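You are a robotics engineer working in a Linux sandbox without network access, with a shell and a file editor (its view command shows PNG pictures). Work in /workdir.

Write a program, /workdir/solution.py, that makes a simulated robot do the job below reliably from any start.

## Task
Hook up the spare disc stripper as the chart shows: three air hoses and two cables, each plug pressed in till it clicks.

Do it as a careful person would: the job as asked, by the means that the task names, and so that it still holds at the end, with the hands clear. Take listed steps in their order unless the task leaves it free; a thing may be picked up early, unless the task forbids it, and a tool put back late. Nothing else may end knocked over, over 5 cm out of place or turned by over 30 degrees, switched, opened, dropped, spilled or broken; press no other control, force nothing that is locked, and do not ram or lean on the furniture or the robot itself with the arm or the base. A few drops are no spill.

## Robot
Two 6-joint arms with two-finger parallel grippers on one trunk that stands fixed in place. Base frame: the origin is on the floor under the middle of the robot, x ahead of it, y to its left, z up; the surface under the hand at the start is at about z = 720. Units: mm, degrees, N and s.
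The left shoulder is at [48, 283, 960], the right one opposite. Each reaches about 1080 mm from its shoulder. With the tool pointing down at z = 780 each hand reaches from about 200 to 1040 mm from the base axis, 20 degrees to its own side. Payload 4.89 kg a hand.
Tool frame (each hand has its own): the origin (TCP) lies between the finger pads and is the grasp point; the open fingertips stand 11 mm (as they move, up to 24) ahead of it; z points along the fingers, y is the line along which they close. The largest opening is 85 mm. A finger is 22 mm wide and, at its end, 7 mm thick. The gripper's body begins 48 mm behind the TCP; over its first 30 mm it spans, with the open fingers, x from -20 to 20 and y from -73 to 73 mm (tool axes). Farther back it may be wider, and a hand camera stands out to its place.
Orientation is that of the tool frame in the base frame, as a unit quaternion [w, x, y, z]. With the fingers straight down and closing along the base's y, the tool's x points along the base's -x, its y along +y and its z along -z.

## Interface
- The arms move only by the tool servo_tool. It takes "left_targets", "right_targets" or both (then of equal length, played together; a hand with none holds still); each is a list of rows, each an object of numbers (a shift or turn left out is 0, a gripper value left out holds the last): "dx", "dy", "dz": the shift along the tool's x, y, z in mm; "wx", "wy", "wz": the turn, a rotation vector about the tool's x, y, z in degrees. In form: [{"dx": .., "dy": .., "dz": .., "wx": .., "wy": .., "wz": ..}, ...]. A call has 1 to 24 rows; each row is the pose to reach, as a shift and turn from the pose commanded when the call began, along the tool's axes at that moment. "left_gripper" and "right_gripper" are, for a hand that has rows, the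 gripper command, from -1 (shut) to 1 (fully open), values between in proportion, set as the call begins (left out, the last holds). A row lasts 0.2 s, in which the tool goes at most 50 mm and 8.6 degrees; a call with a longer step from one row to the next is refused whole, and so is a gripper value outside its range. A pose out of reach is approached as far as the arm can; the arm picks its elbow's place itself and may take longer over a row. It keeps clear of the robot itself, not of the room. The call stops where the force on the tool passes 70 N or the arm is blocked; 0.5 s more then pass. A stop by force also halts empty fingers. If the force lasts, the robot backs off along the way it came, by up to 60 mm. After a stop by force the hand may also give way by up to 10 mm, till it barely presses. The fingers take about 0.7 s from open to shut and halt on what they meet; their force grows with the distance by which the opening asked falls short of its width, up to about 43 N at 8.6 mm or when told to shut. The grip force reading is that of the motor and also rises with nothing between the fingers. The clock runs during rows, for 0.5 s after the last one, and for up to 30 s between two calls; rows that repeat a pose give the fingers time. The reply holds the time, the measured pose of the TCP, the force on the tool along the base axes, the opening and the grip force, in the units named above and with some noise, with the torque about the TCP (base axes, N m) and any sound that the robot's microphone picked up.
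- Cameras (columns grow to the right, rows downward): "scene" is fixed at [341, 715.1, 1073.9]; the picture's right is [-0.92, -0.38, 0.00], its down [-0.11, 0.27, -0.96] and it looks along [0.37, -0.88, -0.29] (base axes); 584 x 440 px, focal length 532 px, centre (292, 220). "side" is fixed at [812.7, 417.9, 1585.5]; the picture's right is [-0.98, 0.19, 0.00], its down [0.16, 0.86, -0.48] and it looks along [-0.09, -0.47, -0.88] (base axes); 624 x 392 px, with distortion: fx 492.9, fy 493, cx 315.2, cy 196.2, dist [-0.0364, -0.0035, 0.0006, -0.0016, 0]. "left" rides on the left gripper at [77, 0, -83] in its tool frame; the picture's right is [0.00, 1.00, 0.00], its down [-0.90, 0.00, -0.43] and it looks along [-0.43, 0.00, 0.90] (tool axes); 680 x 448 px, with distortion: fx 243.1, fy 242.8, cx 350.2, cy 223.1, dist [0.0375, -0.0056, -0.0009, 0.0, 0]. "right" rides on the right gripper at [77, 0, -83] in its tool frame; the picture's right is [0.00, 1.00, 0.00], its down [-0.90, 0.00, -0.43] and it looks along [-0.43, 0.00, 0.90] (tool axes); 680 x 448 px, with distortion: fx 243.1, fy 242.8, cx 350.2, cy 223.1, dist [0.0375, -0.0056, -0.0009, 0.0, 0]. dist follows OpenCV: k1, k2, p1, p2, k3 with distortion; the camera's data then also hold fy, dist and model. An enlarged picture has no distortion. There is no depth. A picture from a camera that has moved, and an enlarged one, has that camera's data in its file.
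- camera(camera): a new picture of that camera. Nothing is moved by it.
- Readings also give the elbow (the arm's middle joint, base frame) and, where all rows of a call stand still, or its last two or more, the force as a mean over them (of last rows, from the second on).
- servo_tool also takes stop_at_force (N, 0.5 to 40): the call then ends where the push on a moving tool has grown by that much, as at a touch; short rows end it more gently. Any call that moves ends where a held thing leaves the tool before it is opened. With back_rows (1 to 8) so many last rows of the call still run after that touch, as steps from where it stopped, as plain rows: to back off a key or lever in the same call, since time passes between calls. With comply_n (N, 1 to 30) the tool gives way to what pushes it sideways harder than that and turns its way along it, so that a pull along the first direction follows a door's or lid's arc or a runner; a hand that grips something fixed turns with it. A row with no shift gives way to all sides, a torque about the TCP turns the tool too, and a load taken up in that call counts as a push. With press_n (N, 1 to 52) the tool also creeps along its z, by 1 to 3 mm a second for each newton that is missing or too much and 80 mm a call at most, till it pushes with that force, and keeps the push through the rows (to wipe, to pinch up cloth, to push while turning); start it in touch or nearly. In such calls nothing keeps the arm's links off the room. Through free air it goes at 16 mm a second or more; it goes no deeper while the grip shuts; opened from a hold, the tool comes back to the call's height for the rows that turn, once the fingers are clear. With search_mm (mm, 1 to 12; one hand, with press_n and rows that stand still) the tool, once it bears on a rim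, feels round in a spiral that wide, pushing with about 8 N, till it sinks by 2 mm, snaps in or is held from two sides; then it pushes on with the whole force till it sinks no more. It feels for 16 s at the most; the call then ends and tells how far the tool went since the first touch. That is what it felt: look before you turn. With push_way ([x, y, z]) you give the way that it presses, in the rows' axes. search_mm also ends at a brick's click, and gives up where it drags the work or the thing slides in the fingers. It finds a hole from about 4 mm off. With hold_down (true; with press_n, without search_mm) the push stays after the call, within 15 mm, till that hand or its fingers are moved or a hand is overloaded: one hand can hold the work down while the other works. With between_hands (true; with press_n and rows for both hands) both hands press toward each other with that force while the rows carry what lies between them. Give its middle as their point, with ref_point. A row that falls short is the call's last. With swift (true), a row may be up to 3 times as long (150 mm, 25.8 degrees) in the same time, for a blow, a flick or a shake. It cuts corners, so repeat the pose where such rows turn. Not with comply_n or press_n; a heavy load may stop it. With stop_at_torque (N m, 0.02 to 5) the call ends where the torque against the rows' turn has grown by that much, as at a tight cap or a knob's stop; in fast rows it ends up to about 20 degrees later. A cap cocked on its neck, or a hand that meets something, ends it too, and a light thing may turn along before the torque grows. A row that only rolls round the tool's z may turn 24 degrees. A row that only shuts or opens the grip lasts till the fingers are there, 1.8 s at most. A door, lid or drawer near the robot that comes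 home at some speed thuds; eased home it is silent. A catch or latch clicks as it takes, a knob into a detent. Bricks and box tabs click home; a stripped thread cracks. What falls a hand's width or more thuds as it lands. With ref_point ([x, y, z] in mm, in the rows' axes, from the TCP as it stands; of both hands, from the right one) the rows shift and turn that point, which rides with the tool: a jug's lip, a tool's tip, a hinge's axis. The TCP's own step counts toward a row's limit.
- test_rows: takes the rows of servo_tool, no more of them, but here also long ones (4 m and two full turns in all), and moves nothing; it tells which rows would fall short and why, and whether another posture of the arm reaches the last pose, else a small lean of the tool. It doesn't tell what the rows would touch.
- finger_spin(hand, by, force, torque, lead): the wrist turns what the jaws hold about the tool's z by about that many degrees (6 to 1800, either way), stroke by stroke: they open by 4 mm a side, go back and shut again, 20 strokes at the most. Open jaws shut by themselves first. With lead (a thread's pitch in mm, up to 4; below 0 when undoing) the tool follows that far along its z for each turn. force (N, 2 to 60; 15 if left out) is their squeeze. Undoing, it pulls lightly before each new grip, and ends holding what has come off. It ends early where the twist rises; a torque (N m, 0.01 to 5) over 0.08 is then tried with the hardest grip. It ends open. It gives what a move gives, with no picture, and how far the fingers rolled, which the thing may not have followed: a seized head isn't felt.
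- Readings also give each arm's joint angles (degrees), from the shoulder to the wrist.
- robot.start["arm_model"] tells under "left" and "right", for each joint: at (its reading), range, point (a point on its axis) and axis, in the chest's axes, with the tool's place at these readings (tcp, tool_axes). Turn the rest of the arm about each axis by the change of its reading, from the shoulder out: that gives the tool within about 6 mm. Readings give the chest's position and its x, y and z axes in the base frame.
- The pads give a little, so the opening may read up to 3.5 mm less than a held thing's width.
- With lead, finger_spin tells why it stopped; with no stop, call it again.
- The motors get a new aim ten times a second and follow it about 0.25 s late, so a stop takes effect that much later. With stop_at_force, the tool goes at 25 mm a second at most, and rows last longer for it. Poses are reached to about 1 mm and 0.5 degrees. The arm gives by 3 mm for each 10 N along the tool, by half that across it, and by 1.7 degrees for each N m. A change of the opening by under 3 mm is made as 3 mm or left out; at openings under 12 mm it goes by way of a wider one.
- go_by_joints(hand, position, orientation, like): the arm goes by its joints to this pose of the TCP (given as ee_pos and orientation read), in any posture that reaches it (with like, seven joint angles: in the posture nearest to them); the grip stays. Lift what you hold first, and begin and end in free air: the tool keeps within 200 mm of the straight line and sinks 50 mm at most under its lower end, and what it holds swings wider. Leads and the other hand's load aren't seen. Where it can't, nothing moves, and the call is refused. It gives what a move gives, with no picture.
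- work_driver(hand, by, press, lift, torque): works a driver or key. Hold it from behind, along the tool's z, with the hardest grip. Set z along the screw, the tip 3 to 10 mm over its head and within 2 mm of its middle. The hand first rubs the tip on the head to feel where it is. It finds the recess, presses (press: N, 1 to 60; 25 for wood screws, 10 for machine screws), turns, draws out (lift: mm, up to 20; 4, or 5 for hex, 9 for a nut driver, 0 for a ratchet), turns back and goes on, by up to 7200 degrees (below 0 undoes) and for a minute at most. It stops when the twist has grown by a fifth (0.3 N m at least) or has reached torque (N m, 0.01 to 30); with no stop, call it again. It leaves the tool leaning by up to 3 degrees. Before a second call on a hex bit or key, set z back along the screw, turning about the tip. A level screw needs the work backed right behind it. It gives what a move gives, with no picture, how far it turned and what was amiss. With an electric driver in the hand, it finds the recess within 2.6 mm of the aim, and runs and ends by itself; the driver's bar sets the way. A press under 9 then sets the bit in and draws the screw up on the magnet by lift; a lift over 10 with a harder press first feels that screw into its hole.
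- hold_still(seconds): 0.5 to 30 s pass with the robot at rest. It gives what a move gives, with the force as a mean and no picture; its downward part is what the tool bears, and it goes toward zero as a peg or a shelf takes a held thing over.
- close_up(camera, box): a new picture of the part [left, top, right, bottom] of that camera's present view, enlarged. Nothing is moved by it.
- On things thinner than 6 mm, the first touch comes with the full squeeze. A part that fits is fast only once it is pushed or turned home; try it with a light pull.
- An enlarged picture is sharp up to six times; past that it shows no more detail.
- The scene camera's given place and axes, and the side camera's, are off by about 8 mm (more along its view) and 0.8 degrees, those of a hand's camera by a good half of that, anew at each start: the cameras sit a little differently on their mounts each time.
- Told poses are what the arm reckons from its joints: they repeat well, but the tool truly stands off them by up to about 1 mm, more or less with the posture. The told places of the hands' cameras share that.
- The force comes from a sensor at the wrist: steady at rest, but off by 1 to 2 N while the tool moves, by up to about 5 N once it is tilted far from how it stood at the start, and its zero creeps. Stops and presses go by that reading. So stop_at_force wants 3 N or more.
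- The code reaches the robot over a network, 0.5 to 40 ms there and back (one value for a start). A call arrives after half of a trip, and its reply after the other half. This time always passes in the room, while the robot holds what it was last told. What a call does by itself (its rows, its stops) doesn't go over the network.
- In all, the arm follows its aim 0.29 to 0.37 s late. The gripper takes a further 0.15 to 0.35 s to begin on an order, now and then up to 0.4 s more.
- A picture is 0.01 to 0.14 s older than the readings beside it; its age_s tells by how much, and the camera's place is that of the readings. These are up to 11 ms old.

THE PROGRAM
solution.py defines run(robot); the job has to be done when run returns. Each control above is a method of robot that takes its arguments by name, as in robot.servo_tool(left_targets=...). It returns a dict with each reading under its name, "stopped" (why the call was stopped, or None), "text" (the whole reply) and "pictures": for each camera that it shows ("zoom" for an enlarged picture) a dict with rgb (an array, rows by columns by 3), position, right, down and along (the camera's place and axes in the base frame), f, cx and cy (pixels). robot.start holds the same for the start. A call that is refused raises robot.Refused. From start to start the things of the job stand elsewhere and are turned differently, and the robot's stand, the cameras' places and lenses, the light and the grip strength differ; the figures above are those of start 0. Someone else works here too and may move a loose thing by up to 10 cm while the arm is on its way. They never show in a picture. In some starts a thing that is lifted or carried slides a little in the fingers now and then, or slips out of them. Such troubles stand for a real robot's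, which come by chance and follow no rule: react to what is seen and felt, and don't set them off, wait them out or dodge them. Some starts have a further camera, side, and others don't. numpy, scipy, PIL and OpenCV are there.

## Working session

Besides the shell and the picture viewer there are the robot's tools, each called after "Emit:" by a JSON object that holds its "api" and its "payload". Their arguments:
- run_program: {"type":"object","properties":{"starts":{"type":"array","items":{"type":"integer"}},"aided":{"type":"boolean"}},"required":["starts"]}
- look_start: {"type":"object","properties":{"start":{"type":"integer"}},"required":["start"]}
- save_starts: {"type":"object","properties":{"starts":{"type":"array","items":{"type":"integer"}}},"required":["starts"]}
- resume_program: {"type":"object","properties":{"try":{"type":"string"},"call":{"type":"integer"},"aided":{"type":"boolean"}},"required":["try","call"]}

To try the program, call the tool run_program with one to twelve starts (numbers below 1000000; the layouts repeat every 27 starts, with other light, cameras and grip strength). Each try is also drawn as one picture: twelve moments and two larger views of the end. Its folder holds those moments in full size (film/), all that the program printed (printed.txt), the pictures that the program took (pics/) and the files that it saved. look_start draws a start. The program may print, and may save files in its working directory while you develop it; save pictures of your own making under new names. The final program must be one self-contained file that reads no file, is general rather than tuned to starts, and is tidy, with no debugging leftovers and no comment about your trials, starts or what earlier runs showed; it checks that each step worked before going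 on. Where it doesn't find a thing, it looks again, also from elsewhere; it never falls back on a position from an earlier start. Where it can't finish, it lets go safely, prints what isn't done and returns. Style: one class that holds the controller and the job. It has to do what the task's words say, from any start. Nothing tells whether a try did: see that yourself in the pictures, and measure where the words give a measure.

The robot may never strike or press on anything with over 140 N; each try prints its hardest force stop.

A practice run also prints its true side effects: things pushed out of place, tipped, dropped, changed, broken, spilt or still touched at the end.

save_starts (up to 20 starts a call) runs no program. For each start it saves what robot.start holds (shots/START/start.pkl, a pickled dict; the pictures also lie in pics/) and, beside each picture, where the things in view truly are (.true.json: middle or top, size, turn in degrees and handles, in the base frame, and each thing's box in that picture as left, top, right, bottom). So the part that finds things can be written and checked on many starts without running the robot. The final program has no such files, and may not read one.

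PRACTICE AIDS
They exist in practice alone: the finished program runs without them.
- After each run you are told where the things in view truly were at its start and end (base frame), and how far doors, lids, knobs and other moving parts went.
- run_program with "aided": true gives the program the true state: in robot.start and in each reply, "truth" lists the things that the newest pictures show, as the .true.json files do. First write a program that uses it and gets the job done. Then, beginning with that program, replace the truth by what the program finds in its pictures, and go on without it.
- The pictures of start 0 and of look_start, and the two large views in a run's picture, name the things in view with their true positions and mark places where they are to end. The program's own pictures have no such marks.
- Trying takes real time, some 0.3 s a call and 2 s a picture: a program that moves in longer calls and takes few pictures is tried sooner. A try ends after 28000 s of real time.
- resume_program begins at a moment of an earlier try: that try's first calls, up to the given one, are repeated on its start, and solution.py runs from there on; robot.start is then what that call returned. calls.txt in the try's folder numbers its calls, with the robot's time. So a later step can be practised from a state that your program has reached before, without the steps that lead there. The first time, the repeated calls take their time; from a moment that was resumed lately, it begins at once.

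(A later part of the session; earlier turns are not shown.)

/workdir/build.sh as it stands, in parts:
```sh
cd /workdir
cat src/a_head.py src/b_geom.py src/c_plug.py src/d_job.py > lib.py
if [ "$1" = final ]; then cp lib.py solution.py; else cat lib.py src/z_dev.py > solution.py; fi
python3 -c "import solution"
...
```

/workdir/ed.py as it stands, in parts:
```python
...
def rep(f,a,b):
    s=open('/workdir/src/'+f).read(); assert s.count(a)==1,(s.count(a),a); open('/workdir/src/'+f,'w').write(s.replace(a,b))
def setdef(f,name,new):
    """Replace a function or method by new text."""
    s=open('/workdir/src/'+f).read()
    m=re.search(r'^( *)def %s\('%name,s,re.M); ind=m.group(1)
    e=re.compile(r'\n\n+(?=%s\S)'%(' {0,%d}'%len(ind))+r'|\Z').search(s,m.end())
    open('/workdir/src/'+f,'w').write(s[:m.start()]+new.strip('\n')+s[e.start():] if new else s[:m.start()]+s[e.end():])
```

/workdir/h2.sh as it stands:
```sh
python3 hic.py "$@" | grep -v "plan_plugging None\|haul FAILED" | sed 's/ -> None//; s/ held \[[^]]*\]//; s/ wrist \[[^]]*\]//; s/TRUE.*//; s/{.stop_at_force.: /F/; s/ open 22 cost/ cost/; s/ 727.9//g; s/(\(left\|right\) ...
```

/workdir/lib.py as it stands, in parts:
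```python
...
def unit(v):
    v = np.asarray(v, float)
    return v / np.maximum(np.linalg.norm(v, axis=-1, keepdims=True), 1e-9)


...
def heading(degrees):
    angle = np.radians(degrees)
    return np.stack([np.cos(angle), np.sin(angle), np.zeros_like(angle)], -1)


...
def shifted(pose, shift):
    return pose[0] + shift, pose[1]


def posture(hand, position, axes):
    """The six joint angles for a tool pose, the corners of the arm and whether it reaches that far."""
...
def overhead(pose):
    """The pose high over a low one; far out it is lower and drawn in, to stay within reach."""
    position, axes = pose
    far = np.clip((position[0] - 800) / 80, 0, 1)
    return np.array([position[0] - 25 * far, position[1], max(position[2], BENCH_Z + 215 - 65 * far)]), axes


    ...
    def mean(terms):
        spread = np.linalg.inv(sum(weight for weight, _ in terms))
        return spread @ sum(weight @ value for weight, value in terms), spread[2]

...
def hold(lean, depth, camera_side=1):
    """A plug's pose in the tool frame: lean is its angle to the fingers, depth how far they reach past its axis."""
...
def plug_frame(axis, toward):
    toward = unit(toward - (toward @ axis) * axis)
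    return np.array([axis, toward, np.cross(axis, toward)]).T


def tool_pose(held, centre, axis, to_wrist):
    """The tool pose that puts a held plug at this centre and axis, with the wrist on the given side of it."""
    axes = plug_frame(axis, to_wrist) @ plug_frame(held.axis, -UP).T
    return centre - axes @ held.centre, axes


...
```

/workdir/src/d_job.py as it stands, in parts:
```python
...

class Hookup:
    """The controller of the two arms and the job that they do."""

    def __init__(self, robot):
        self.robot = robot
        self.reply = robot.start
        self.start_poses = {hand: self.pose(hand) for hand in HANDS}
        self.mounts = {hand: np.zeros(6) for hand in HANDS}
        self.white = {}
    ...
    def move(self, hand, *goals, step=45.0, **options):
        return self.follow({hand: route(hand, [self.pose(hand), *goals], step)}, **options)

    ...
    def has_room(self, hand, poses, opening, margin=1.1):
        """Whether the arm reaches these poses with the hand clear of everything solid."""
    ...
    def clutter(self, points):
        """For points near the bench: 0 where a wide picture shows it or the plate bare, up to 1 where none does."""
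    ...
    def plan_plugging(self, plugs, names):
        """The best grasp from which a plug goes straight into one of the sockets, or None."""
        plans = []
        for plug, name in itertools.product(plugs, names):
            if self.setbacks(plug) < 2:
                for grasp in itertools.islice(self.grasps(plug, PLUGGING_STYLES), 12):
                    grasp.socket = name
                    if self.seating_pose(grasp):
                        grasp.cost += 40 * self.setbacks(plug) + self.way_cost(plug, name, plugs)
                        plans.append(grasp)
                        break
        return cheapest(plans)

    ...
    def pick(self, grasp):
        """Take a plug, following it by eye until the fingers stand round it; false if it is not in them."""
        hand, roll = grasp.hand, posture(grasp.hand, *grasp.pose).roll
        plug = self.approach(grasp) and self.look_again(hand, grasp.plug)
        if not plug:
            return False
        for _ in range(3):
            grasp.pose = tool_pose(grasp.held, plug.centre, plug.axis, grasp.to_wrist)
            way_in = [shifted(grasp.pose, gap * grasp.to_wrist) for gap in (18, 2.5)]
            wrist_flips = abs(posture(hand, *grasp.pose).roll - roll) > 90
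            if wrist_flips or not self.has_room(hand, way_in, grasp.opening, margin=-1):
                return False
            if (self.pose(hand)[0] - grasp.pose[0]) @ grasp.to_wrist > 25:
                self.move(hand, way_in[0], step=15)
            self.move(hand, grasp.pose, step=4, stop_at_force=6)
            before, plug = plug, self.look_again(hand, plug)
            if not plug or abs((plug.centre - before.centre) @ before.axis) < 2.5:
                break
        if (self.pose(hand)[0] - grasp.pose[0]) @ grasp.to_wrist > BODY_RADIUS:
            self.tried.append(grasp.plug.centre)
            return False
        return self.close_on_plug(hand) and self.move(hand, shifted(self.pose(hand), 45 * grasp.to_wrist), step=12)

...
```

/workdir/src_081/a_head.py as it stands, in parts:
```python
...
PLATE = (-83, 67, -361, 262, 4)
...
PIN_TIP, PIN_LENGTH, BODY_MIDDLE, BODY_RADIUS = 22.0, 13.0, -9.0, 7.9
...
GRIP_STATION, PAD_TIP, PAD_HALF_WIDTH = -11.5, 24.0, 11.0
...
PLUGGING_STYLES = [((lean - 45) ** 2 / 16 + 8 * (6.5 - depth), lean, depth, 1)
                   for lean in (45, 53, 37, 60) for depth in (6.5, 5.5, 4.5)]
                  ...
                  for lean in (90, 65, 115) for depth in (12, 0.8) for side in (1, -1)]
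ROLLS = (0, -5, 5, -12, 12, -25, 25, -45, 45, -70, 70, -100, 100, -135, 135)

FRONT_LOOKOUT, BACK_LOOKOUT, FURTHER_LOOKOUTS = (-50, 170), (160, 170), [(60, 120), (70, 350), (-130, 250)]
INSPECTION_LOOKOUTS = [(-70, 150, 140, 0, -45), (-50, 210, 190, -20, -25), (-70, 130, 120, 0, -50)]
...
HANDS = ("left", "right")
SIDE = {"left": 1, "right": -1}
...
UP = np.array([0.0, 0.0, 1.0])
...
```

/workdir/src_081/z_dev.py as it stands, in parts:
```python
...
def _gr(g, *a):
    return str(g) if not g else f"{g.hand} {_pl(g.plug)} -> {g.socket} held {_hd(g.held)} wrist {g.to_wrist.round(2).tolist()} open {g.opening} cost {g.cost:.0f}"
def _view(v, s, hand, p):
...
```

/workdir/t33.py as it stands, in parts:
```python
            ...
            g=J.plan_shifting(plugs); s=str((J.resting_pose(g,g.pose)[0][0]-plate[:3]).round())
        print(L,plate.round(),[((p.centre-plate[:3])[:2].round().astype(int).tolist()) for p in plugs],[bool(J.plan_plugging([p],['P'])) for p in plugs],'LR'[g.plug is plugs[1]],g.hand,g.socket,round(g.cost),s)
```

Emit:
{"api": "run_program", "payload": {"starts": [571552,772000,27016,30013,150001,269989,409093,545470,210251,30005,477206,296360], "aided": true}}

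```text
start 571552: the program ran to its end; ended at 896 s after 531 calls; force stops 0; side effects: none; picture: runs/082_start571552/film.png
truly, at the start (base frame, mm): blue hose middle [597.0, -113.0, 723.0]; blue hose plug middle [602.0, 57.0, 728.0], turned -1.0 degrees; blue hose plug middle [598.0, -284.0, 728.0], turned -177.0 degrees; red hose middle [807.0, -143.0, 723.0]; red hose plug middle [804.0, 42.0, 728.0], turned -177.0 degrees; red hose plug middle [813.0, -328.0, 728.0], turned 1.0 degrees; green hose middle [824.0, 76.0, 725.0]; green hose plug middle [818.0, 249.0, 728.0], turned 8.0 degrees; green hose plug middle [736.0, 8.0, 750.0], turned 44.0 degrees; grey cable middle [899.0, -21.0, 732.0]; grey cable plug middle [883.0, 171.0, 728.0], turned -163.0 degrees; grey cable plug middle [863.0, -210.0, 728.0], turned -23.0 degrees; yellow cable middle [906.0, -98.0, 723.0]; yellow cable plug middle [908.0, 57.0, 728.0], turned -7.0 degrees; yellow cable plug middle [904.0, -253.0, 728.0], turned -37.0 degrees
truly, at the end (base frame, mm): blue hose middle [729.0, 143.0, 766.0]; blue hose plug middle [676.0, 200.0, 757.0], turned -46.0 degrees; blue hose plug middle [699.0, 124.0, 764.0], turned -165.0 degrees; red hose middle [736.0, -11.0, 778.0]; red hose plug middle [698.0, 82.0, 763.0], turned 22.0 degrees; red hose plug middle [698.0, -82.0, 765.0], turned 135.0 degrees; green hose middle [739.0, -59.0, 794.0]; green hose plug middle [698.0, 40.0, 763.0], turned -14.0 degrees; green hose plug middle [698.0, -128.0, 765.0], turned 152.0 degrees; grey cable middle [708.0, -99.0, 857.0]; grey cable plug middle [698.0, -4.0, 763.0], turned -169.0 degrees; grey cable plug middle [698.0, -202.0, 761.0], turned -38.0 degrees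; yellow cable middle [714.0, -277.0, 860.0]; yellow cable plug middle [698.0, -248.0, 761.0], turned 11.0 degrees; yellow cable plug middle [698.0, -315.0, 790.0], turned -176.0 degrees
All ten plugs are home.

start 772000: the program ran to its end; ended at 784 s after 444 calls; force stops 0; side effects: none; picture: runs/082_start772000/film.png
truly, at the start (base frame, mm): blue hose middle [597.0, -113.0, 723.0]; blue hose plug middle [602.0, 57.0, 728.0], turned -1.0 degrees; blue hose plug middle [598.0, -284.0, 728.0], turned -177.0 degrees; red hose middle [807.0, -143.0, 723.0]; red hose plug middle [804.0, 42.0, 728.0], turned -177.0 degrees; red hose plug middle [813.0, -328.0, 728.0], turned 1.0 degrees; green hose middle [824.0, 76.0, 725.0]; green hose plug middle [818.0, 249.0, 728.0], turned 8.0 degrees; green hose plug middle [736.0, 8.0, 750.0], turned 44.0 degrees; grey cable middle [899.0, -21.0, 732.0]; grey cable plug middle [883.0, 171.0, 728.0], turned -163.0 degrees; grey cable plug middle [863.0, -210.0, 728.0], turned -23.0 degrees; yellow cable middle [906.0, -98.0, 723.0]; yellow cable plug middle [908.0, 57.0, 728.0], turned -7.0 degrees; yellow cable plug middle [904.0, -253.0, 728.0], turned -37.0 degrees
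truly, at the end (base frame, mm): blue hose middle [700.0, 133.0, 795.0]; blue hose plug middle [676.0, 200.0, 757.0], turned 31.0 degrees; blue hose plug middle [698.0, 124.0, 763.0], turned 15.0 degrees; red hose middle [740.0, -17.0, 786.0]; red hose plug middle [698.0, 82.0, 763.0], turned -42.0 degrees; red hose plug middle [698.0, -82.0, 765.0], turned -178.0 degrees; green hose middle [736.0, -40.0, 796.0]; green hose plug middle [698.0, -128.0, 765.0], turned 46.0 degrees; green hose plug middle [698.0, 40.0, 763.0], turned -141.0 degrees; grey cable middle [721.0, -113.0, 853.0]; grey cable plug middle [698.0, -4.0, 763.0], turned -65.0 degrees; grey cable plug middle [698.0, -202.0, 761.0], turned -154.0 degrees; yellow cable middle [714.0, -278.0, 860.0]; yellow cable plug middle [698.0, -248.0, 761.0], turned -2.0 degrees; yellow cable plug middle [698.0, -315.0, 790.0], turned -179.0 degrees
All ten plugs are home.

start 27016: the program ran to its end; ended at 945 s after 528 calls; force stops 0; side effects: none; picture: runs/082_start27016/film.png
truly, at the start (base frame, mm): blue hose middle [597.0, -113.0, 723.0]; blue hose plug middle [602.0, 57.0, 728.0], turned -1.0 degrees; blue hose plug middle [598.0, -284.0, 728.0], turned -177.0 degrees; red hose middle [807.0, -143.0, 723.0]; red hose plug middle [804.0, 42.0, 728.0], turned -177.0 degrees; red hose plug middle [813.0, -328.0, 728.0], turned 1.0 degrees; green hose middle [824.0, 76.0, 725.0]; green hose plug middle [818.0, 249.0, 728.0], turned 8.0 degrees; green hose plug middle [736.0, 8.0, 750.0], turned 44.0 degrees; grey cable middle [899.0, -21.0, 732.0]; grey cable plug middle [883.0, 171.0, 728.0], turned -163.0 degrees; grey cable plug middle [863.0, -210.0, 728.0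], turned -23.0 degrees; yellow cable middle [906.0, -98.0, 723.0]; yellow cable plug middle [908.0, 57.0, 728.0], turned -7.0 degrees; yellow cable plug middle [904.0, -253.0, 728.0], turned -37.0 degrees
truly, at the end (base frame, mm): blue hose middle [723.0, 144.0, 772.0]; blue hose plug middle [676.0, 200.0, 757.0], turned -25.0 degrees; blue hose plug middle [698.0, 124.0, 763.0], turned 153.0 degrees; red hose middle [729.0, 16.0, 769.0]; red hose plug middle [698.0, 82.0, 763.0], turned -15.0 degrees; red hose plug middle [698.0, -82.0, 765.0], turned -179.0 degrees; green hose middle [742.0, -50.0, 786.0]; green hose plug middle [698.0, 40.0, 763.0], turned 14.0 degrees; green hose plug middle [698.0, -128.0, 765.0], turned 144.0 degrees; grey cable middle [695.0, -114.0, 855.0]; grey cable plug middle [698.0, -4.0, 763.0], turned 18.0 degrees; grey cable plug middle [698.0, -202.0, 761.0], turned -165.0 degrees; yellow cable middle [708.0, -274.0, 861.0]; yellow cable plug middle [698.0, -315.0, 790.0], turned 53.0 degrees; yellow cable plug middle [698.0, -248.0, 761.0], turned 178.0 degrees
All ten plugs are home.

start 30013: the program ran to its end; ended at 579 s after 360 calls; force stops 0; side effects: none; picture: runs/082_start30013/film.png
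truly, at the start (base frame, mm): blue hose middle [597.0, -113.0, 723.0]; blue hose plug middle [602.0, 57.0, 728.0], turned -1.0 degrees; blue hose plug middle [598.0, -284.0, 728.0], turned -177.0 degrees; red hose middle [807.0, -143.0, 723.0]; red hose plug middle [804.0, 42.0, 728.0], turned -177.0 degrees; red hose plug middle [813.0, -328.0, 728.0], turned 1.0 degrees; green hose middle [824.0, 76.0, 725.0]; green hose plug middle [818.0, 249.0, 728.0], turned 8.0 degrees; green hose plug middle [736.0, 8.0, 750.0], turned 44.0 degrees; grey cable middle [899.0, -21.0, 732.0]; grey cable plug middle [883.0, 171.0, 728.0], turned -163.0 degrees; grey cable plug middle [863.0, -210.0, 728.0], turned -23.0 degrees; yellow cable middle [906.0, -98.0, 723.0]; yellow cable plug middle [908.0, 57.0, 728.0], turned -7.0 degrees; yellow cable plug middle [904.0, -253.0, 728.0], turned -37.0 degrees
truly, at the end (base frame, mm): blue hose middle [711.0, 175.0, 801.0]; blue hose plug middle [698.0, 124.0, 763.0], turned -74.0 degrees; blue hose plug middle [676.0, 200.0, 757.0], turned 167.0 degrees; red hose middle [731.0, 17.0, 769.0]; red hose plug middle [698.0, 82.0, 763.0], turned -41.0 degrees; red hose plug middle [698.0, -82.0, 765.0], turned -164.0 degrees; green hose middle [735.0, -40.0, 793.0]; green hose plug middle [698.0, -128.0, 765.0], turned -165.0 degrees; green hose plug middle [698.0, 40.0, 763.0], turned -16.0 degrees; grey cable middle [714.0, -107.0, 855.0]; grey cable plug middle [698.0, -4.0, 763.0], turned 43.0 degrees; grey cable plug middle [698.0, -202.0, 761.0], turned 167.0 degrees; yellow cable middle [714.0, -280.0, 860.0]; yellow cable plug middle [698.0, -248.0, 761.0], turned -47.0 degrees; yellow cable plug middle [698.0, -315.0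, 790.0], turned -179.0 degrees
All ten plugs are home.

start 150001: the program ran to its end; ended at 800 s after 468 calls; force stops 0; side effects: none; picture: runs/082_start150001/film.png
truly, at the start (base frame, mm): blue hose middle [597.0, -113.0, 723.0]; blue hose plug middle [602.0, 57.0, 728.0], turned -1.0 degrees; blue hose plug middle [598.0, -284.0, 728.0], turned -177.0 degrees; red hose middle [807.0, -143.0, 723.0]; red hose plug middle [804.0, 42.0, 728.0], turned -177.0 degrees; red hose plug middle [813.0, -328.0, 728.0], turned 1.0 degrees; green hose middle [824.0, 76.0, 725.0]; green hose plug middle [818.0, 249.0, 728.0], turned 8.0 degrees; green hose plug middle [736.0, 8.0, 750.0], turned 44.0 degrees; grey cable middle [899.0, -21.0, 732.0]; grey cable plug middle [883.0, 171.0, 728.0], turned -163.0 degrees; grey cable plug middle [863.0, -210.0, 728.0], turned -23.0 degrees; yellow cable middle [906.0, -98.0, 723.0]; yellow cable plug middle [908.0, 57.0, 728.0], turned -7.0 degrees; yellow cable plug middle [904.0, -253.0, 728.0], turned -37.0 degrees
truly, at the end (base frame, mm): blue hose middle [703.0, 136.0, 784.0]; blue hose plug middle [676.0, 200.0, 757.0], turned -15.0 degrees; blue hose plug middle [698.0, 124.0, 763.0], turned 45.0 degrees; red hose middle [727.0, -20.0, 771.0]; red hose plug middle [698.0, 82.0, 763.0], turned -16.0 degrees; red hose plug middle [698.0, -82.0, 765.0], turned 156.0 degrees; green hose middle [720.0, -46.0, 794.0]; green hose plug middle [698.0, 40.0, 763.0], turned 127.0 degrees; green hose plug middle [698.0, -128.0, 765.0], turned -138.0 degrees; grey cable middle [720.0, -106.0, 854.0]; grey cable plug middle [698.0, -4.0, 763.0], turned 44.0 degrees; grey cable plug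 middle [698.0, -202.0, 761.0], turned 165.0 degrees; yellow cable middle [714.0, -277.0, 860.0]; yellow cable plug middle [698.0, -248.0, 761.0], turned 16.0 degrees; yellow cable plug middle [698.0, -315.0, 791.0], turned 179.0 degrees
All ten plugs are home.

start 269989: the program ran to its end; ended at 892 s after 539 calls; force stops 0; side effects: none; picture: runs/082_start269989/film.png
truly, at the start (base frame, mm): blue hose middle [597.0, -113.0, 723.0]; blue hose plug middle [602.0, 57.0, 728.0], turned -1.0 degrees; blue hose plug middle [598.0, -284.0, 728.0], turned -177.0 degrees; red hose middle [807.0, -143.0, 723.0]; red hose plug middle [804.0, 42.0, 728.0], turned -177.0 degrees; red hose plug middle [813.0, -328.0, 728.0], turned 1.0 degrees; green hose middle [824.0, 76.0, 725.0]; green hose plug middle [818.0, 249.0, 728.0], turned 8.0 degrees; green hose plug middle [736.0, 8.0, 750.0], turned 44.0 degrees; grey cable middle [899.0, -21.0, 732.0]; grey cable plug middle [883.0, 171.0, 728.0], turned -163.0 degrees; grey cable plug middle [863.0, -210.0, 728.0], turned -23.0 degrees; yellow cable middle [906.0, -98.0, 723.0]; yellow cable plug middle [908.0, 57.0, 728.0], turned -7.0 degrees; yellow cable plug middle [904.0, -253.0, 728.0], turned -37.0 degrees
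truly, at the end (base frame, mm): blue hose middle [707.0, 146.0, 798.0]; blue hose plug middle [676.0, 200.0, 757.0], turned 9.0 degrees; blue hose plug middle [698.0, 124.0, 763.0], turned 75.0 degrees; red hose middle [741.0, -11.0, 781.0]; red hose plug middle [698.0, 82.0, 763.0], turned -1.0 degrees; red hose plug middle [698.0, -82.0, 765.0], turned 169.0 degrees; green hose middle [719.0, -62.0, 792.0]; green hose plug middle [698.0, 40.0, 763.0], turned 45.0 degrees; green hose plug middle [698.0, -128.0, 765.0], turned -45.0 degrees; grey cable middle [739.0, -110.0, 836.0]; grey cable plug middle [698.0, -4.0, 763.0], turned 16.0 degrees; grey cable plug middle [698.0, -202.0, 761.0], turned -166.0 degrees; yellow cable middle [713.0, -279.0, 860.0]; yellow cable plug middle [698.0, -248.0, 761.0], turned -48.0 degrees; yellow cable plug middle [698.0, -315.0, 790.0], turned 178.0 degrees
All ten plugs are home.

start 409093: the program ran to its end; ended at 849 s after 465 calls; force stops 0; side effects: none; picture: runs/082_start409093/film.png
truly, at the start (base frame, mm): blue hose middle [597.0, -113.0, 723.0]; blue hose plug middle [602.0, 57.0, 728.0], turned -1.0 degrees; blue hose plug middle [598.0, -284.0, 728.0], turned -177.0 degrees; red hose middle [807.0, -143.0, 723.0]; red hose plug middle [804.0, 42.0, 728.0], turned -177.0 degrees; red hose plug middle [813.0, -328.0, 728.0], turned 1.0 degrees; green hose middle [824.0, 76.0, 725.0]; green hose plug middle [818.0, 249.0, 728.0], turned 8.0 degrees; green hose plug middle [736.0, 8.0, 750.0], turned 44.0 degrees; grey cable middle [899.0, -21.0, 732.0]; grey cable plug middle [883.0, 171.0, 728.0], turned -163.0 degrees; grey cable plug middle [863.0, -210.0, 728.0], turned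 -23.0 degrees; yellow cable middle [906.0, -98.0, 723.0]; yellow cable plug middle [908.0, 57.0, 728.0], turned -7.0 degrees; yellow cable plug middle [904.0, -253.0, 728.0], turned -37.0 degrees
truly, at the end (base frame, mm): blue hose middle [707.0, 141.0, 772.0]; blue hose plug middle [676.0, 200.0, 757.0], turned 33.0 degrees; blue hose plug middle [698.0, 123.0, 763.0], turned 22.0 degrees; red hose middle [734.0, -13.0, 778.0]; red hose plug middle [698.0, 82.0, 763.0], turned -46.0 degrees; red hose plug middle [698.0, -82.0, 765.0], turned 165.0 degrees; green hose middle [736.0, -59.0, 792.0]; green hose plug middle [698.0, 40.0, 763.0], turned -10.0 degrees; green hose plug middle [698.0, -128.0, 765.0], turned 105.0 degrees; grey cable middle [713.0, -99.0, 855.0]; grey cable plug middle [698.0, -4.0, 763.0], turned -105.0 degrees; grey cable plug middle [698.0, -202.0, 761.0], turned -85.0 degrees; yellow cable middle [715.0, -277.0, 860.0]; yellow cable plug middle [698.0, -248.0, 761.0], turned 6.0 degrees; yellow cable plug middle [698.0, -315.0, 790.0], turned -178.0 degrees
All ten plugs are home.

start 545470: the program ran to its end; ended at 1074 s after 616 calls; force stops 0; side effects: none; picture: runs/082_start545470/film.png
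truly, at the start (base frame, mm): blue hose middle [597.0, -113.0, 723.0]; blue hose plug middle [602.0, 57.0, 728.0], turned -1.0 degrees; blue hose plug middle [599.0, -284.0, 728.0], turned -177.0 degrees; red hose middle [807.0, -143.0, 723.0]; red hose plug middle [803.0, 42.0, 728.0], turned -177.0 degrees; red hose plug middle [813.0, -328.0, 728.0], turned 1.0 degrees; green hose middle [824.0, 76.0, 725.0]; green hose plug middle [817.0, 249.0, 728.0], turned 8.0 degrees; green hose plug middle [736.0, 8.0, 750.0], turned 44.0 degrees; grey cable middle [899.0, -20.0, 732.0]; grey cable plug middle [883.0, 171.0, 728.0], turned -163.0 degrees; grey cable plug middle [863.0, -209.0, 728.0], turned -23.0 degrees; yellow cable middle [906.0, -97.0, 723.0]; yellow cable plug middle [908.0, 58.0, 728.0], turned -7.0 degrees; yellow cable plug middle [904.0, -252.0, 728.0], turned -37.0 degrees
truly, at the end (base frame, mm): blue hose middle [699.0, 131.0, 776.0]; blue hose plug middle [676.0, 200.0, 757.0], turned -45.0 degrees; blue hose plug middle [698.0, 124.0, 763.0], turned 108.0 degrees; red hose middle [721.0, -33.0, 793.0]; red hose plug middle [698.0, 82.0, 763.0], turned -15.0 degrees; red hose plug middle [698.0, -82.0, 765.0], turned 162.0 degrees; green hose middle [725.0, -55.0, 770.0]; green hose plug middle [698.0, 40.0, 763.0], turned 106.0 degrees; green hose plug middle [698.0, -128.0, 765.0], turned 51.0 degrees; grey cable middle [714.0, -109.0, 856.0]; grey cable plug middle [698.0, -4.0, 763.0], turned 15.0 degrees; grey cable plug middle [698.0, -202.0, 761.0], turned 180.0 degrees; yellow cable middle [714.0, -279.0, 860.0]; yellow cable plug middle [698.0, -248.0, 761.0], turned -53.0 degrees; yellow cable plug middle [698.0, -315.0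, 790.0], turned -180.0 degrees
All ten plugs are home.

start 210251: the program ran to its end; ended at 957 s after 583 calls; force stops 0; side effects: none; picture: runs/082_start210251/film.png
truly, at the start (base frame, mm): blue hose middle [583.0, 13.0, 723.0]; blue hose plug middle [584.0, 183.0, 728.0], turned -1.0 degrees; blue hose plug middle [582.0, -157.0, 728.0], turned 180.0 degrees; red hose middle [790.0, -70.0, 723.0]; red hose plug middle [773.0, 113.0, 728.0], turned 1.0 degrees; red hose plug middle [806.0, -252.0, 728.0], turned -179.0 degrees; green hose middle [818.0, 74.0, 723.0]; green hose plug middle [821.0, 246.0, 728.0], turned 159.0 degrees; green hose plug middle [851.0, -103.0, 728.0], turned 3.0 degrees; grey cable middle [798.0, 71.0, 728.0]; grey cable plug middle [874.0, 249.0, 728.0], turned 150.0 degrees; grey cable plug middle [773.0, -121.0, 728.0], turned -2.0 degrees; yellow cable middle [959.0, 84.0, 723.0]; yellow cable plug middle [957.0, 239.0, 728.0], turned -177.0 degrees; yellow cable plug middle [961.0, -71.0, 728.0], turned -8.0 degrees
truly, at the end (base frame, mm): blue hose middle [732.0, 202.0, 791.0]; blue hose plug middle [698.0, 174.0, 763.0], turned 1.0 degrees; blue hose plug middle [676.0, 250.0, 757.0], turned 149.0 degrees; red hose middle [709.0, 45.0, 801.0]; red hose plug middle [698.0, 132.0, 763.0], turned -31.0 degrees; red hose plug middle [698.0, -32.0, 765.0], turned -170.0 degrees; green hose middle [738.0, -13.0, 816.0]; green hose plug middle [698.0, 89.0, 763.0], turned -14.0 degrees; green hose plug middle [698.0, -78.0, 765.0], turned 170.0 degrees; grey cable middle [697.0, -72.0, 800.0]; grey cable plug middle [698.0, 46.0, 763.0], turned -76.0 degrees; grey cable plug middle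 [698.0, -153.0, 761.0], turned 143.0 degrees; yellow cable middle [710.0, -231.0, 860.0]; yellow cable plug middle [698.0, -198.0, 761.0], turned -94.0 degrees; yellow cable plug middle [698.0, -265.0, 790.0], turned -172.0 degrees
All ten plugs are home.

start 30005: the program ran to its end; ended at 516 s after 318 calls; force stops 0; side effects: none; picture: runs/082_start30005/film.png
truly, at the start (base frame, mm): blue hose middle [595.0, 147.0, 723.0]; blue hose plug middle [600.0, 317.0, 728.0], turned -2.0 degrees; blue hose plug middle [589.0, -22.0, 728.0], turned 178.0 degrees; red hose middle [813.0, -20.0, 723.0]; red hose plug middle [805.0, 165.0, 728.0], turned -177.0 degrees; red hose plug middle [820.0, -205.0, 728.0], turned 1.0 degrees; green hose middle [860.0, 47.0, 723.0]; green hose plug middle [877.0, 231.0, 728.0], turned 175.0 degrees; green hose plug middle [843.0, -137.0, 728.0], turned 176.0 degrees; grey cable middle [889.0, -78.0, 723.0]; grey cable plug middle [900.0, 116.0, 728.0], turned 179.0 degrees; grey cable plug middle [878.0, -273.0, 728.0], turned -178.0 degrees; yellow cable middle [917.0, 54.0, 723.0]; yellow cable plug middle [918.0, 209.0, 728.0], turned -178.0 degrees; yellow cable plug middle [916.0, -101.0, 728.0], turned -10.0 degrees
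truly, at the end (base frame, mm): blue hose middle [725.0, 204.0, 783.0]; blue hose plug middle [676.0, 250.0, 757.0], turned -51.0 degrees; blue hose plug middle [698.0, 174.0, 763.0], turned 178.0 degrees; red hose middle [745.0, 45.0, 786.0]; red hose plug middle [698.0, 132.0, 763.0], turned 6.0 degrees; red hose plug middle [698.0, -32.0, 765.0], turned 177.0 degrees; green hose middle [746.0, 3.0, 788.0]; green hose plug middle [698.0, 90.0, 763.0], turned 15.0 degrees; green hose plug middle [698.0, -78.0, 765.0], turned 175.0 degrees; grey cable middle [719.0, -56.0, 855.0]; grey cable plug middle [698.0, 46.0, 763.0], turned 16.0 degrees; grey cable plug middle [698.0, -152.0, 761.0], turned -175.0 degrees; yellow cable middle [719.0, -231.0, 857.0]; yellow cable plug middle [698.0, -198.0, 761.0], turned -92.0 degrees; yellow cable plug middle [698.0, -265.0, 790.0], turned -176.0 degrees
All ten plugs are home.

start 477206: the program ran to its end; ended at 655 s after 396 calls; force stops 0; side effects: none; picture: runs/082_start477206/film.png
truly, at the start (base frame, mm): blue hose middle [595.0, 147.0, 723.0]; blue hose plug middle [600.0, 317.0, 728.0], turned -2.0 degrees; blue hose plug middle [589.0, -22.0, 728.0], turned 178.0 degrees; red hose middle [813.0, -20.0, 723.0]; red hose plug middle [805.0, 165.0, 728.0], turned -177.0 degrees; red hose plug middle [820.0, -205.0, 728.0], turned 1.0 degrees; green hose middle [860.0, 47.0, 723.0]; green hose plug middle [877.0, 231.0, 728.0], turned 175.0 degrees; green hose plug middle [843.0, -137.0, 728.0], turned 176.0 degrees; grey cable middle [889.0, -78.0, 723.0]; grey cable plug middle [900.0, 116.0, 728.0], turned 179.0 degrees; grey cable plug middle [878.0, -273.0, 728.0],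 turned -178.0 degrees; yellow cable middle [917.0, 54.0, 723.0]; yellow cable plug middle [918.0, 209.0, 728.0], turned -178.0 degrees; yellow cable plug middle [916.0, -101.0, 728.0], turned -10.0 degrees
truly, at the end (base frame, mm): blue hose middle [728.0, 210.0, 783.0]; blue hose plug middle [676.0, 250.0, 757.0], turned 0.0 degrees; blue hose plug middle [698.0, 174.0, 763.0], turned 176.0 degrees; red hose middle [745.0, 43.0, 788.0]; red hose plug middle [698.0, 132.0, 763.0], turned -15.0 degrees; red hose plug middle [698.0, -32.0, 765.0], turned -175.0 degrees; green hose middle [747.0, 2.0, 789.0]; green hose plug middle [698.0, 90.0, 763.0], turned 0.0 degrees; green hose plug middle [698.0, -78.0, 765.0], turned -167.0 degrees; grey cable middle [723.0, -54.0, 852.0]; grey cable plug middle [698.0, 46.0, 763.0], turned 44.0 degrees; grey cable plug middle [698.0, -152.0, 761.0], turned 178.0 degrees; yellow cable middle [710.0, -229.0, 861.0]; yellow cable plug middle [698.0, -198.0, 761.0], turned -57.0 degrees; yellow cable plug middle [698.0, -265.0, 790.0], turned -175.0 degrees
All ten plugs are home.

start 296360: the program ran to its end; ended at 574 s after 347 calls; force stops 0; side effects: none; picture: runs/082_start296360/film.png
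truly, at the start (base frame, mm): blue hose middle [595.0, 147.0, 723.0]; blue hose plug middle [600.0, 317.0, 728.0], turned -2.0 degrees; blue hose plug middle [589.0, -22.0, 728.0], turned 178.0 degrees; red hose middle [813.0, -20.0, 723.0]; red hose plug middle [805.0, 165.0, 728.0], turned -177.0 degrees; red hose plug middle [820.0, -205.0, 728.0], turned 1.0 degrees; green hose middle [860.0, 47.0, 723.0]; green hose plug middle [877.0, 231.0, 728.0], turned 175.0 degrees; green hose plug middle [843.0, -137.0, 728.0], turned 176.0 degrees; grey cable middle [889.0, -78.0, 723.0]; grey cable plug middle [900.0, 116.0, 728.0], turned 179.0 degrees; grey cable plug middle [878.0, -273.0, 728.0], turned -178.0 degrees; yellow cable middle [917.0, 54.0, 723.0]; yellow cable plug middle [918.0, 209.0, 728.0], turned -178.0 degrees; yellow cable plug middle [916.0, -101.0, 728.0], turned -10.0 degrees
truly, at the end (base frame, mm): blue hose middle [725.0, 212.0, 774.0]; blue hose plug middle [676.0, 250.0, 757.0], turned 11.0 degrees; blue hose plug middle [698.0, 174.0, 763.0], turned 177.0 degrees; red hose middle [744.0, 43.0, 786.0]; red hose plug middle [698.0, 132.0, 763.0], turned -21.0 degrees; red hose plug middle [698.0, -32.0, 765.0], turned -178.0 degrees; green hose middle [748.0, -5.0, 796.0]; green hose plug middle [698.0, 90.0, 763.0], turned 1.0 degrees; green hose plug middle [698.0, -78.0, 765.0], turned -178.0 degrees; grey cable middle [720.0, -55.0, 854.0]; grey cable plug middle [698.0, 46.0, 763.0], turned 41.0 degrees; grey cable plug middle [698.0, -152.0, 761.0], turned 179.0 degrees; yellow cable middle [712.0, -231.0, 861.0]; yellow cable plug middle [698.0, -198.0, 761.0], turned -65.0 degrees; yellow cable plug middle [698.0, -265.0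, 790.0], turned 176.0 degrees
All ten plugs are home.
```

```bash
cd /workdir; sh h2.sh 082_start571552 082_start772000 082_start27016 082_start30013 082_start150001 082_start545470 | cut -c1-110
```

```text
== 082_start571552
[26 c26] find_plugs blue 2 ['[602 56] h89' '[ 598 -284] h-87'] 
[26 c26] plan_shifting left [602 56] h89 lean 90 cost 94 
[103 c60] plan_drawing left [882 244] h87 lean 90 cost 11 aim [899 429 728. ] 
[280 c173] find_plugs red 1 ['[ 772 -178] h-90'] 
[280 c173] plan_shifting right [ 772 -178] h-90 lean 90 cost 40 
[368 c227] plan_drawing left [802 362] h63 lean 90 cost 5 aim [899 429 728. ] 
[413 c258] find_plugs green 2 ['[865 424] h78'] 
[413 c258] plan_drawing left [865 424] h78 lean 90 cost 29 aim [899 429 728. ] 
[459 c288] find_plugs green 2 ['[728 429] h119'] 
[505 c314] find_plugs green 1 ['[742 77 736] h-179 e6'] 
[505 c314] plan_shifting right [742 77 736] h-179 e6 lean 90 cost 37 
[518 c319] servo right F6} [755 78 753] [-1 0 1] open 22 row 6 F; the []
[529 c323] pick False open 2 
[542 c331] find_plugs green 1 ['[742 72 733] h178 e1'] 
[542 c331] plan_shifting right [742 72 733] h178 e1 lean 90 cost 114 
[553 c334] pick False open 22 
[564 c342] find_plugs green 1 ['[742 72 733] h178'] 
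[564 c342] plan_shifting right [742 72 733] h178 lean 90 cost 152 
[576 c345] pick False open 22 
[586 c353] find_plugs green 1 ['[743. 72 733] h178 e1'] 
[586 c353] plan_shifting right [743. 72 733] h178 e1 lean 90 cost 191 
[597 c356] pick False open 22 
[607 c364] find_plugs green 1 ['[743. 72 733. ] h178 e1'] 
[607 c364] plan_shifting None 
[611 c367] plan_tugging left [774 70 732] h179 e5 lean 90 open 28 cost 34 
[896 c531] END [] real 1404
== 082_start772000
[25 c24] find_plugs blue 2 ['[602. 56] h89' '[ 597 -284] h-87'] 
[25 c24] plan_shifting left [602. 56] h89 lean 90 cost 94 
[99 c49] plan_drawing left [900 226] h55 lean 90 cost 7 aim [898 429 728] 
[182 c97] find_plugs blue 1 ['[778 91] h-68'] 
[182 c97] plan_shifting left [778 91] h-68 lean 90 cost 117 
[193 c102] servo left F6} [774 101 759] [-0 0 1] open 22 row 5 F; the c []
[194 c103] pick False open 22 
[205 c111] find_plugs blue 1 ['[778 89] h-68'] 
[205 c111] plan_shifting left [778 89] h-68 lean 90 cost 194 
[216 c116] servo left F6} [774 100 759] [-1 -0 0] open 21 row 6 F; the c []
[218 c117] pick False open 21 
[228 c125] find_plugs blue 1 ['[779 90] h-67'] 
[228 c125] plan_shifting None 
[231 c128] plan_tugging left [777. 160 728] h-124 e19 lean 65 open 28 cost 53 
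[458 c256] find_plugs green 1 ['[775 57] h92'] 
[458 c256] plan_shifting left [775 57] h92 lean 90 cost 38 
[784 c444] END [] real 1103
== 082_start27016
[26 c24] find_plugs blue 2 ['[601 56] h89' '[ 597 -284] h-87'] 
[26 c24] plan_shifting left [601 56] h89 lean 90 cost 94 
[110 c54] servo left F6} [846 243 759] [1 0 1] open 21 row 5 F; the c []
[100 c49] plan_plugging left [854 261.] h93 -> AIR lean 45 cost 43 
[112 c55] pick False open 21 
[175 c97] servo left F6} [857 238 755] [1 -0 1] open 21 row 5 F; the c []
[165 c92] plan_plugging left [870 252] h45 -> AIR lean 45 cost 49 
[177 c98] pick False open 21 
[188 c106] find_plugs blue 1 ['[872 249] h44'] 
[188 c106] plan_shifting left [872 249] h44 lean 90 cost 153 
[198 c111] servo left F6} [865 241 753] [-0 0 2] open 22 row 6 F; the c []
[213 c118] servo left F5} [761 340 757] [-1 0 1] open 14 row 4 F; the c []
[269 c153] find_plugs red 2 ['[773 44.] h93' '[ 773 -325] h-95'] 
[269 c153] plan_shifting right [ 773 -325] h-95 lean 90 cost 43 
[398 c229] find_plugs green 2 ['[764 267] h115' '[707 -48] h-149'] 
[398 c229] plan_shifting None 
[406 c232] plan_tugging left [778 239. 729] h124 e5 lean 90 open 28 cost 30 
[441 c248] plan_drawing left [799 311] h98 lean 90 cost 6 aim [897 429 728. ] 
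[581 c327] plan_plugging left [832 196] h98 -> COIL lean 45 cost 48 
[594 c330] pick False open 22 
[710 c400] plan_plugging left [823 220] h-61 -> IN lean 45 cost 190 
[720 c403] pick False open 22 
[738 c424] find_plugs yellow 2 ['[788 292] h-55'] 
[738 c424] plan_drawing left [788 292] h-55 lean 90 cost 16 aim [897 62 728. ] 
[839 c472] plan_shifting right [826 -94 729] h92 e-16 lean -90 cost 63 
[945 c528] END [] real 1456
== 082_start30013
[206 c143] plan_drawing left [945 280] h46 lean 90 cost 6 aim [897 429 727] 
[246 c164] plan_drawing left [850 404] h68 lean 90 cost 30 aim [897 429 727] 
[580 c360] END [] real 942
== 082_start150001
[26 c24] find_plugs blue 2 ['[601 56.] h89' '[ 598. -284] h-87'] 
[26 c24] plan_shifting left [601 56.] h89 lean 90 cost 94 
[155 c81] servo left F6} [784 39 750] [-2 0 1] open 21 row 6 F; the c []
[237 c131] find_plugs red 1 ['[ 772. -181] h-90'] 
[237 c131] plan_shifting right [ 772. -181] h-90 lean 90 cost 40 
[325 c183] plan_drawing left [908 280] h27 lean 90 cost 6 aim [898. 428 728] 
[368 c214] find_plugs green 2 ['[858 428] h87'] 
[368 c214] plan_drawing left [858 428] h87 lean 90 cost 29 aim [898. 428 728] 
[413 c242] find_plugs green 2 ['[719 427] h133'] 
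[452 c268] find_plugs green 2 ['[735 298] h-119'] 
[501 c301] find_plugs green 1 ['[671 127 763] h-156 e11'] 
[501 c301] plan_shifting None 
[505 c304] plan_tugging left [750 114. 752] h94 e16 lean 90 open 28 cost 71 
[800 c468] END [] real 1214
== 082_start545470
[54 c41] servo right {'press_n': 9} [648 204 786] [-1 -4 8] open 15 None []
[80 c47] insert False off [0 4 7] 
[83 c49] look_in_hand [ 0 0 24] lean 65 open 15 base [672 200 791] tilt 10 
[188 c91] find_plugs blue 1 ['[781 16.] h-61'] 
[188 c91] plan_shifting right [781 16.] h-61 lean 105 cost 122 
[199 c96] servo right F6} [780 23 761] [-1 0 1] open 22 row 5 F; the []
[201 c97] pick False open 22 
[213 c105] find_plugs blue 1 ['[781. 16] h-63'] 
[213 c105] plan_shifting left [781. 16] h-63 lean 90 cost 204 
[224 c110] servo left F6} [776 26 759] [0 0 0] open 21 row 5 F; the c []
[225 c111] pick False open 21 
[236 c119] find_plugs blue 1 ['[781. 15] h-62'] 
[236 c119] plan_shifting None 
[239 c122] plan_tugging left [758 85 738. ] h-115 e-12 lean 90 open 28 cost 46 
[246 c125] servo left F9} [761 94 751] [0 0 1] open 27 row 14 F; the []
[376 c194] find_plugs red 1 ['[ 774 -209] h-88'] 
[376 c194] plan_shifting right [ 774 -209] h-88 lean 90 cost 63 
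[472 c248] plan_drawing left [919 171] h9 lean -90 cost 5 aim [899 401 728. ] 
[521 c276] find_plugs green 2 ['[867 399] h70'] 
[521 c276] plan_drawing left [867 399] h70 lean 90 cost 27 aim [899 430. 728. ] 
[567 c305] find_plugs green 2 ['[743 429] h105'] 
[630 c360] find_plugs green 1 [] 
[630 c360] plan_shifting None 
[630 c360] plan_tugging left [754 48 750] h-171 e28 lean 115 open 28 cost 71 
[702 c395] look_in_hand None open 2 
[718 c398] servo right F5} [855 -142 753] [-1 0 2] open 2 row 5 F; the []
[914 c519] plan_plugging right [ 806 -260] h-109 -> EYE lean 45 cost 32 
[924 c522] pick False open 22 
[1074 c616] END [] real 1656
```

```bash
cd /workdir && cp -r src src_082 && cat > e92.py <<'EOF'
from ed import *
rep('a_head.py','''ROLLS = (0, -5, 5, -12, 12, -25, 25, -45, 45, -70, 70, -100, 100, -135, 135)
''','''ROLLS = (0, -5, 5, -12, 12, -25, 25, -45, 45, -70, 70, -100, 100, -135, 135)
NUDGES = (-9, 9, -15, 15)  # how far the open fingers may first push a plug aside, off the plate's edge
''')
rep('d_job.py','''class Hookup:''','''def way_in(pose, to_wrist, nudge):
    """The last poses of open fingers that come down round a plug; for a nudge they stop short and step aside."""
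    short = shifted(pose, (PLATE[4] + 0.5) * to_wrist)
    return [short, shifted(short, nudge), shifted(pose, nudge)] if nudge.any() else [pose]


class Hookup:''')
setdef('d_job.py','grasps','''
    def grasps(self, plug, styles, radius=BODY_RADIUS, openings=(22,), nudges=()):
        """The ways to take a plug, or a thinner piece of lead, in these styles that have room; the best first."""
        steepness, anchor = abs(plug.axis[2]), self.anchor(plug.colour)
        outward = -heading(self.plate[3]) if anchor is None else unit(plug.centre - anchor)
        _, top, across = plug_frame(plug.axis, UP if steepness < 0.9 else outward).T
        grasps, variants = [], [(roll, 0) for roll in ROLLS] + [(0, nudge) for nudge in nudges]
        for opening in openings:
            spots = [plug.centre + (GRIP_STATION + s) * plug.axis + side * t * across - radius / 2 * top
                     for s in (-6, 0, 6) for t in np.linspace(radius + 4, opening / 2 + 8, 4) for side in (-1, 1)]
            crowding = 150 * self.clutter(np.array(spots)).mean() + (openings[0] - opening)
            for (cost, lean, depth, camera_side), (roll, nudge) in itertools.product(styles, variants):
                held, to_wrist = hold(lean, depth, camera_side), heading(roll)[:2] @ [top, across]
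                pose = tool_pose(held, plug.centre, plug.axis, to_wrist)
                cost += crowding + abs(roll) * (1 - 0.85 * steepness) + 2 * abs(nudge)
                grasps += [Record(plug=plug, hand=hand, held=held, to_wrist=to_wrist, pose=pose, opening=opening,
                                  nudge=nudge * across, cost=cost - SIDE[hand] * plug.centre[1] / 100,
                                  socket=None, overhang=0, aim=plug)
                           for hand in HANDS if pose[1][2, 2] < -0.35]
        for grasp in sorted(grasps, key=lambda grasp: grasp.cost):
            arm = posture(grasp.hand, *grasp.pose)
            if arm.reaches and abs(arm.roll) < 163:
                above = [shifted(grasp.pose, gap * grasp.to_wrist) for gap in (10, 25, 45)]
                poses = way_in(grasp.pose, grasp.to_wrist, grasp.nudge) + above + [overhead(above[-1])]
                if self.has_room(grasp.hand, poses, grasp.opening):
                    yield grasp
''')
rep('d_job.py','self.grasps(plug, PLUGGING_STYLES), 12)','self.grasps(plug, PLUGGING_STYLES, nudges=NUDGES), 12)')
rep('d_job.py','''            grasp.pose = tool_pose(grasp.held, plug.centre, plug.axis, grasp.to_wrist)
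            way_in = [shifted(grasp.pose, gap * grasp.to_wrist) for gap in (18, 2.5)]
            wrist_flips = abs(posture(hand, *grasp.pose).roll - roll) > 90
            if wrist_flips or not self.has_room(hand, way_in, grasp.opening, margin=-1):
                return False
            if (self.pose(hand)[0] - grasp.pose[0]) @ grasp.to_wrist > 25:
                self.move(hand, way_in[0], step=15)
            self.move(hand, grasp.pose, step=4, stop_at_force=6)
''','''            around = tool_pose(grasp.held, plug.centre, plug.axis, grasp.to_wrist)
            above, path = shifted(around, 18 * grasp.to_wrist), way_in(around, grasp.to_wrist, grasp.nudge)
            grasp.pose, nearly = path[-1], shifted(path[-1], 2.5 * grasp.to_wrist)
            wrist_flips = abs(posture(hand, *around).roll - roll) > 90
            if wrist_flips or not self.has_room(hand, [above, nearly], grasp.opening, margin=-1):
                return False
            if (self.pose(hand)[0] - around[0]) @ grasp.to_wrist > 25:
                self.move(hand, above, step=15)
            self.move(hand, *path, step=4, stop_at_force=6)
''')
rep('z_dev.py',"open {g.opening} cost {g.cost:.0f}\"","open {g.opening} cost {g.cost:.0f}\" + (f' NUDGE {g.nudge}' if g.nudge.any() else '')")
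EOF
python3 e92.py && sh build.sh && sed -i 's/round(g.cost),s)/round(g.cost),s,g.nudge.round(),round(np.degrees(np.arctan2(g.held.axis[0],g.held.axis[2]))),g.to_wrist.round(2))/' t33.py && time python3 t33.py; cat hic.py
```

```text
1512 lines
0 [698.  -1. 720.  -0.] [[-99, 254], [-118, -86]] [True, True] L left P 21  [-9.  0. -0.] 45 [0. 0. 1.]
1 [697. -50. 720.   0.] [[-118, 172], [-129, -168]] [True, True] L left P 17  [ 0. -0.  0.] 45 [0. 0. 1.]
2 [698.  50. 720.  -0.] [[-114, 133], [-117, -207]] [True, True] L left P 29  [ 0. -0.  0.] 45 [0. 0. 1.]
3 [698.  49. 720.   0.] [[-150, 238], [-98, -98]] [True, True] L left P 2  [ 0.  0. -0.] 45 [0. 0. 1.]
4 [698.  -0. 720.  -0.] [[-117, 199], [-106, -141]] [True, True] L left P 10  [ 0.  0. -0.] 45 [0. 0. 1.]
5 [698.  50. 720.  -0.] [[-148, 161], [-117, -178]] [True, True] L left P 17  [ 0.  0. -0.] 45 [0. 0. 1.]
6 [698. -50. 720.  -0.] [[-119, 60], [-116, -279]] [True, True] L left P 58  [ 0.  0. -0.] 45 [0. 0. 1.]
7 [698.  50. 720.  -0.] [[-106, 124], [-95, -216]] [True, True] L left P 45  [ 0.  0. -0.] 45 [0. 0. 1.]
8 [698.  49. 720.  -0.] [[-98, 268], [-110, -72]] [True, True] R right P 19  [-0.  0.  0.] 45 [0. 0. 1.]
9 [698.  99. 721.   0.] [[-96, 138], [-116, -201]] [True, True] L left P 44  [-9.  0. -0.] 45 [0. 0. 1.]
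10 [698. 149. 720.   0.] [[-105, 162], [-97, -178]] [True, True] L left P 26  [ 0.  0. -0.] 45 [0. 0. 1.]
11 [698. -51. 720.  -0.] [[-113, 190], [-157, -147]] [True, True] L left P 16  [ 0. -0.  0.] 45 [0. 0. 1.]
12 [698.  99. 720.  -0.] [[-112, 187], [-102, -153]] [True, True] L left P 15  [ 0.  0. -0.] 45 [0. 0. 1.]
13 [699.  -0. 720.  -0.] [[-134, 211], [-126, -129]] [True, True] L left P 10  [ 0.  0. -0.] 45 [0. 0. 1.]
14 [698.  49. 720.  -0.] [[-120, 159], [-107, -181]] [True, True] L left P 24  [ 0.  0. -0.] 45 [0. 0. 1.]
15 [699.  50. 720.  -0.] [[-135, 157], [-124, -182]] [True, True] L left P 18  [ 0.  0. -0.] 45 [0. 0. 1.]
16 [698.  -0. 720.  -0.] [[-96, 57], [-100, -284]] [True, True] L left P 85  [-9.  0. -0.] 45 [0. 0. 1.]
17 [698.  50. 720.   0.] [[-125, 180], [-102, -159]] [True, True] L left P 17  [ 0.  0. -0.] 45 [0. 0. 1.]
18 [698.  -0. 720.  -0.] [[-122, 118], [-136, -222]] [True, True] L left P 27  [ 0. -0.  0.] 45 [0. 0. 1.]
19 [698.  50. 721.  -0.] [[-144, 103], [-110, -235]] [True, True] L left P 44  [ 0.  0. -0.] 45 [0. 0. 1.]
20 [698. -50. 720.  -0.] [[-109, 114], [-137, -225]] [True, True] L left P 28  [ 0. -0.  0.] 45 [0. 0. 1.]
21 [698.  50. 720.  -0.] [[-123, 76], [-141, -263]] [True, True] L left P 40  [ 0. -0.  0.] 45 [0. 0. 1.]
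22 [699.  50. 721.  -0.] [[-120, 53], [-118, -287]] [True, True] L left P 59  [ 0. -0.  0.] 45 [0. 0. 1.]
23 [698.   0. 720.  -0.] [[-134, 149], [-102, -189]] [True, True] L left P 31  [ 0.  0. -0.] 45 [0. 0. 1.]
24 [697. -51. 720.   0.] [[-113, 185], [-142, -154]] [True, True] L left P 16  [ 0. -0.  0.] 45 [0. 0. 1.]
25 [699.  50. 720.  -0.] [[-110, 148], [-126, -192]] [True, True] L left P 20  [ 0. -0.  0.] 45 [0. 0. 1.]
26 [698. -50. 720.   0.] [[-115, 153], [-134, -187]] [True, True] L left P 21  [ 0. -0.  0.] 45 [0. 0. 1.]
import sys,re
# prints only the unusual lines of the logs
for run in sys.argv[1:]:
    print('==',run); last=''
    for l in open(f'runs/{run}/log.txt'):
        l=l.rstrip(); s=re.sub(r'\s+',' ',re.sub(r'\.0\b|\([0-9.]*s\)$|,','',l))
        w=l.split(); k=w[2] if len(w)>2 and l[:1]=='[' else ''
        odd=False
        if k=='find_plugs': odd=l.split('TRUE')[0].count("'[")<int(w[4]); fp=s
        if k=='plan_plugging':
            last=s; odd=w[3]=='None'
            if odd: print(fp[:170])
        if k in('plan_drawing','plan_shifting','plan_tugging','carry','END','sweep','Traceback','unplug','touchdown_pose','haul'): odd=True
        if k=='pick' and w[3]!='True': odd=True; print(last[:150])
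        if k=='insert': odd=w[3]!='True'
        if k=='find_chart': odd=w[3]=='None'
        if k=='look_in_hand':
            m=re.search(r'tilt ([0-9.]+)',l); odd=not m or 'CAUGHT' in l or 8<float(m[1])<45
        if k=='servo': odd="['heard: snap']" not in l or 'press_n' in l or 'stopped' in l
        if k=='measure_standing': odd=w[-2]=='None' or abs(float(w[-2])+0.5)>1.4
        if k=='inspect': odd=w[3]!='{}' or l.count("'")!=20
        if l and l[0]!='[': odd=True
        if odd: print(s.replace('stopped in row','row').replace('; the commanded pose is now the','').replace(': the force on the tool changed by as much as was asked','F')[:170])
real	0m3.845s
user	0m3.933s
sys	0m0.044s
```

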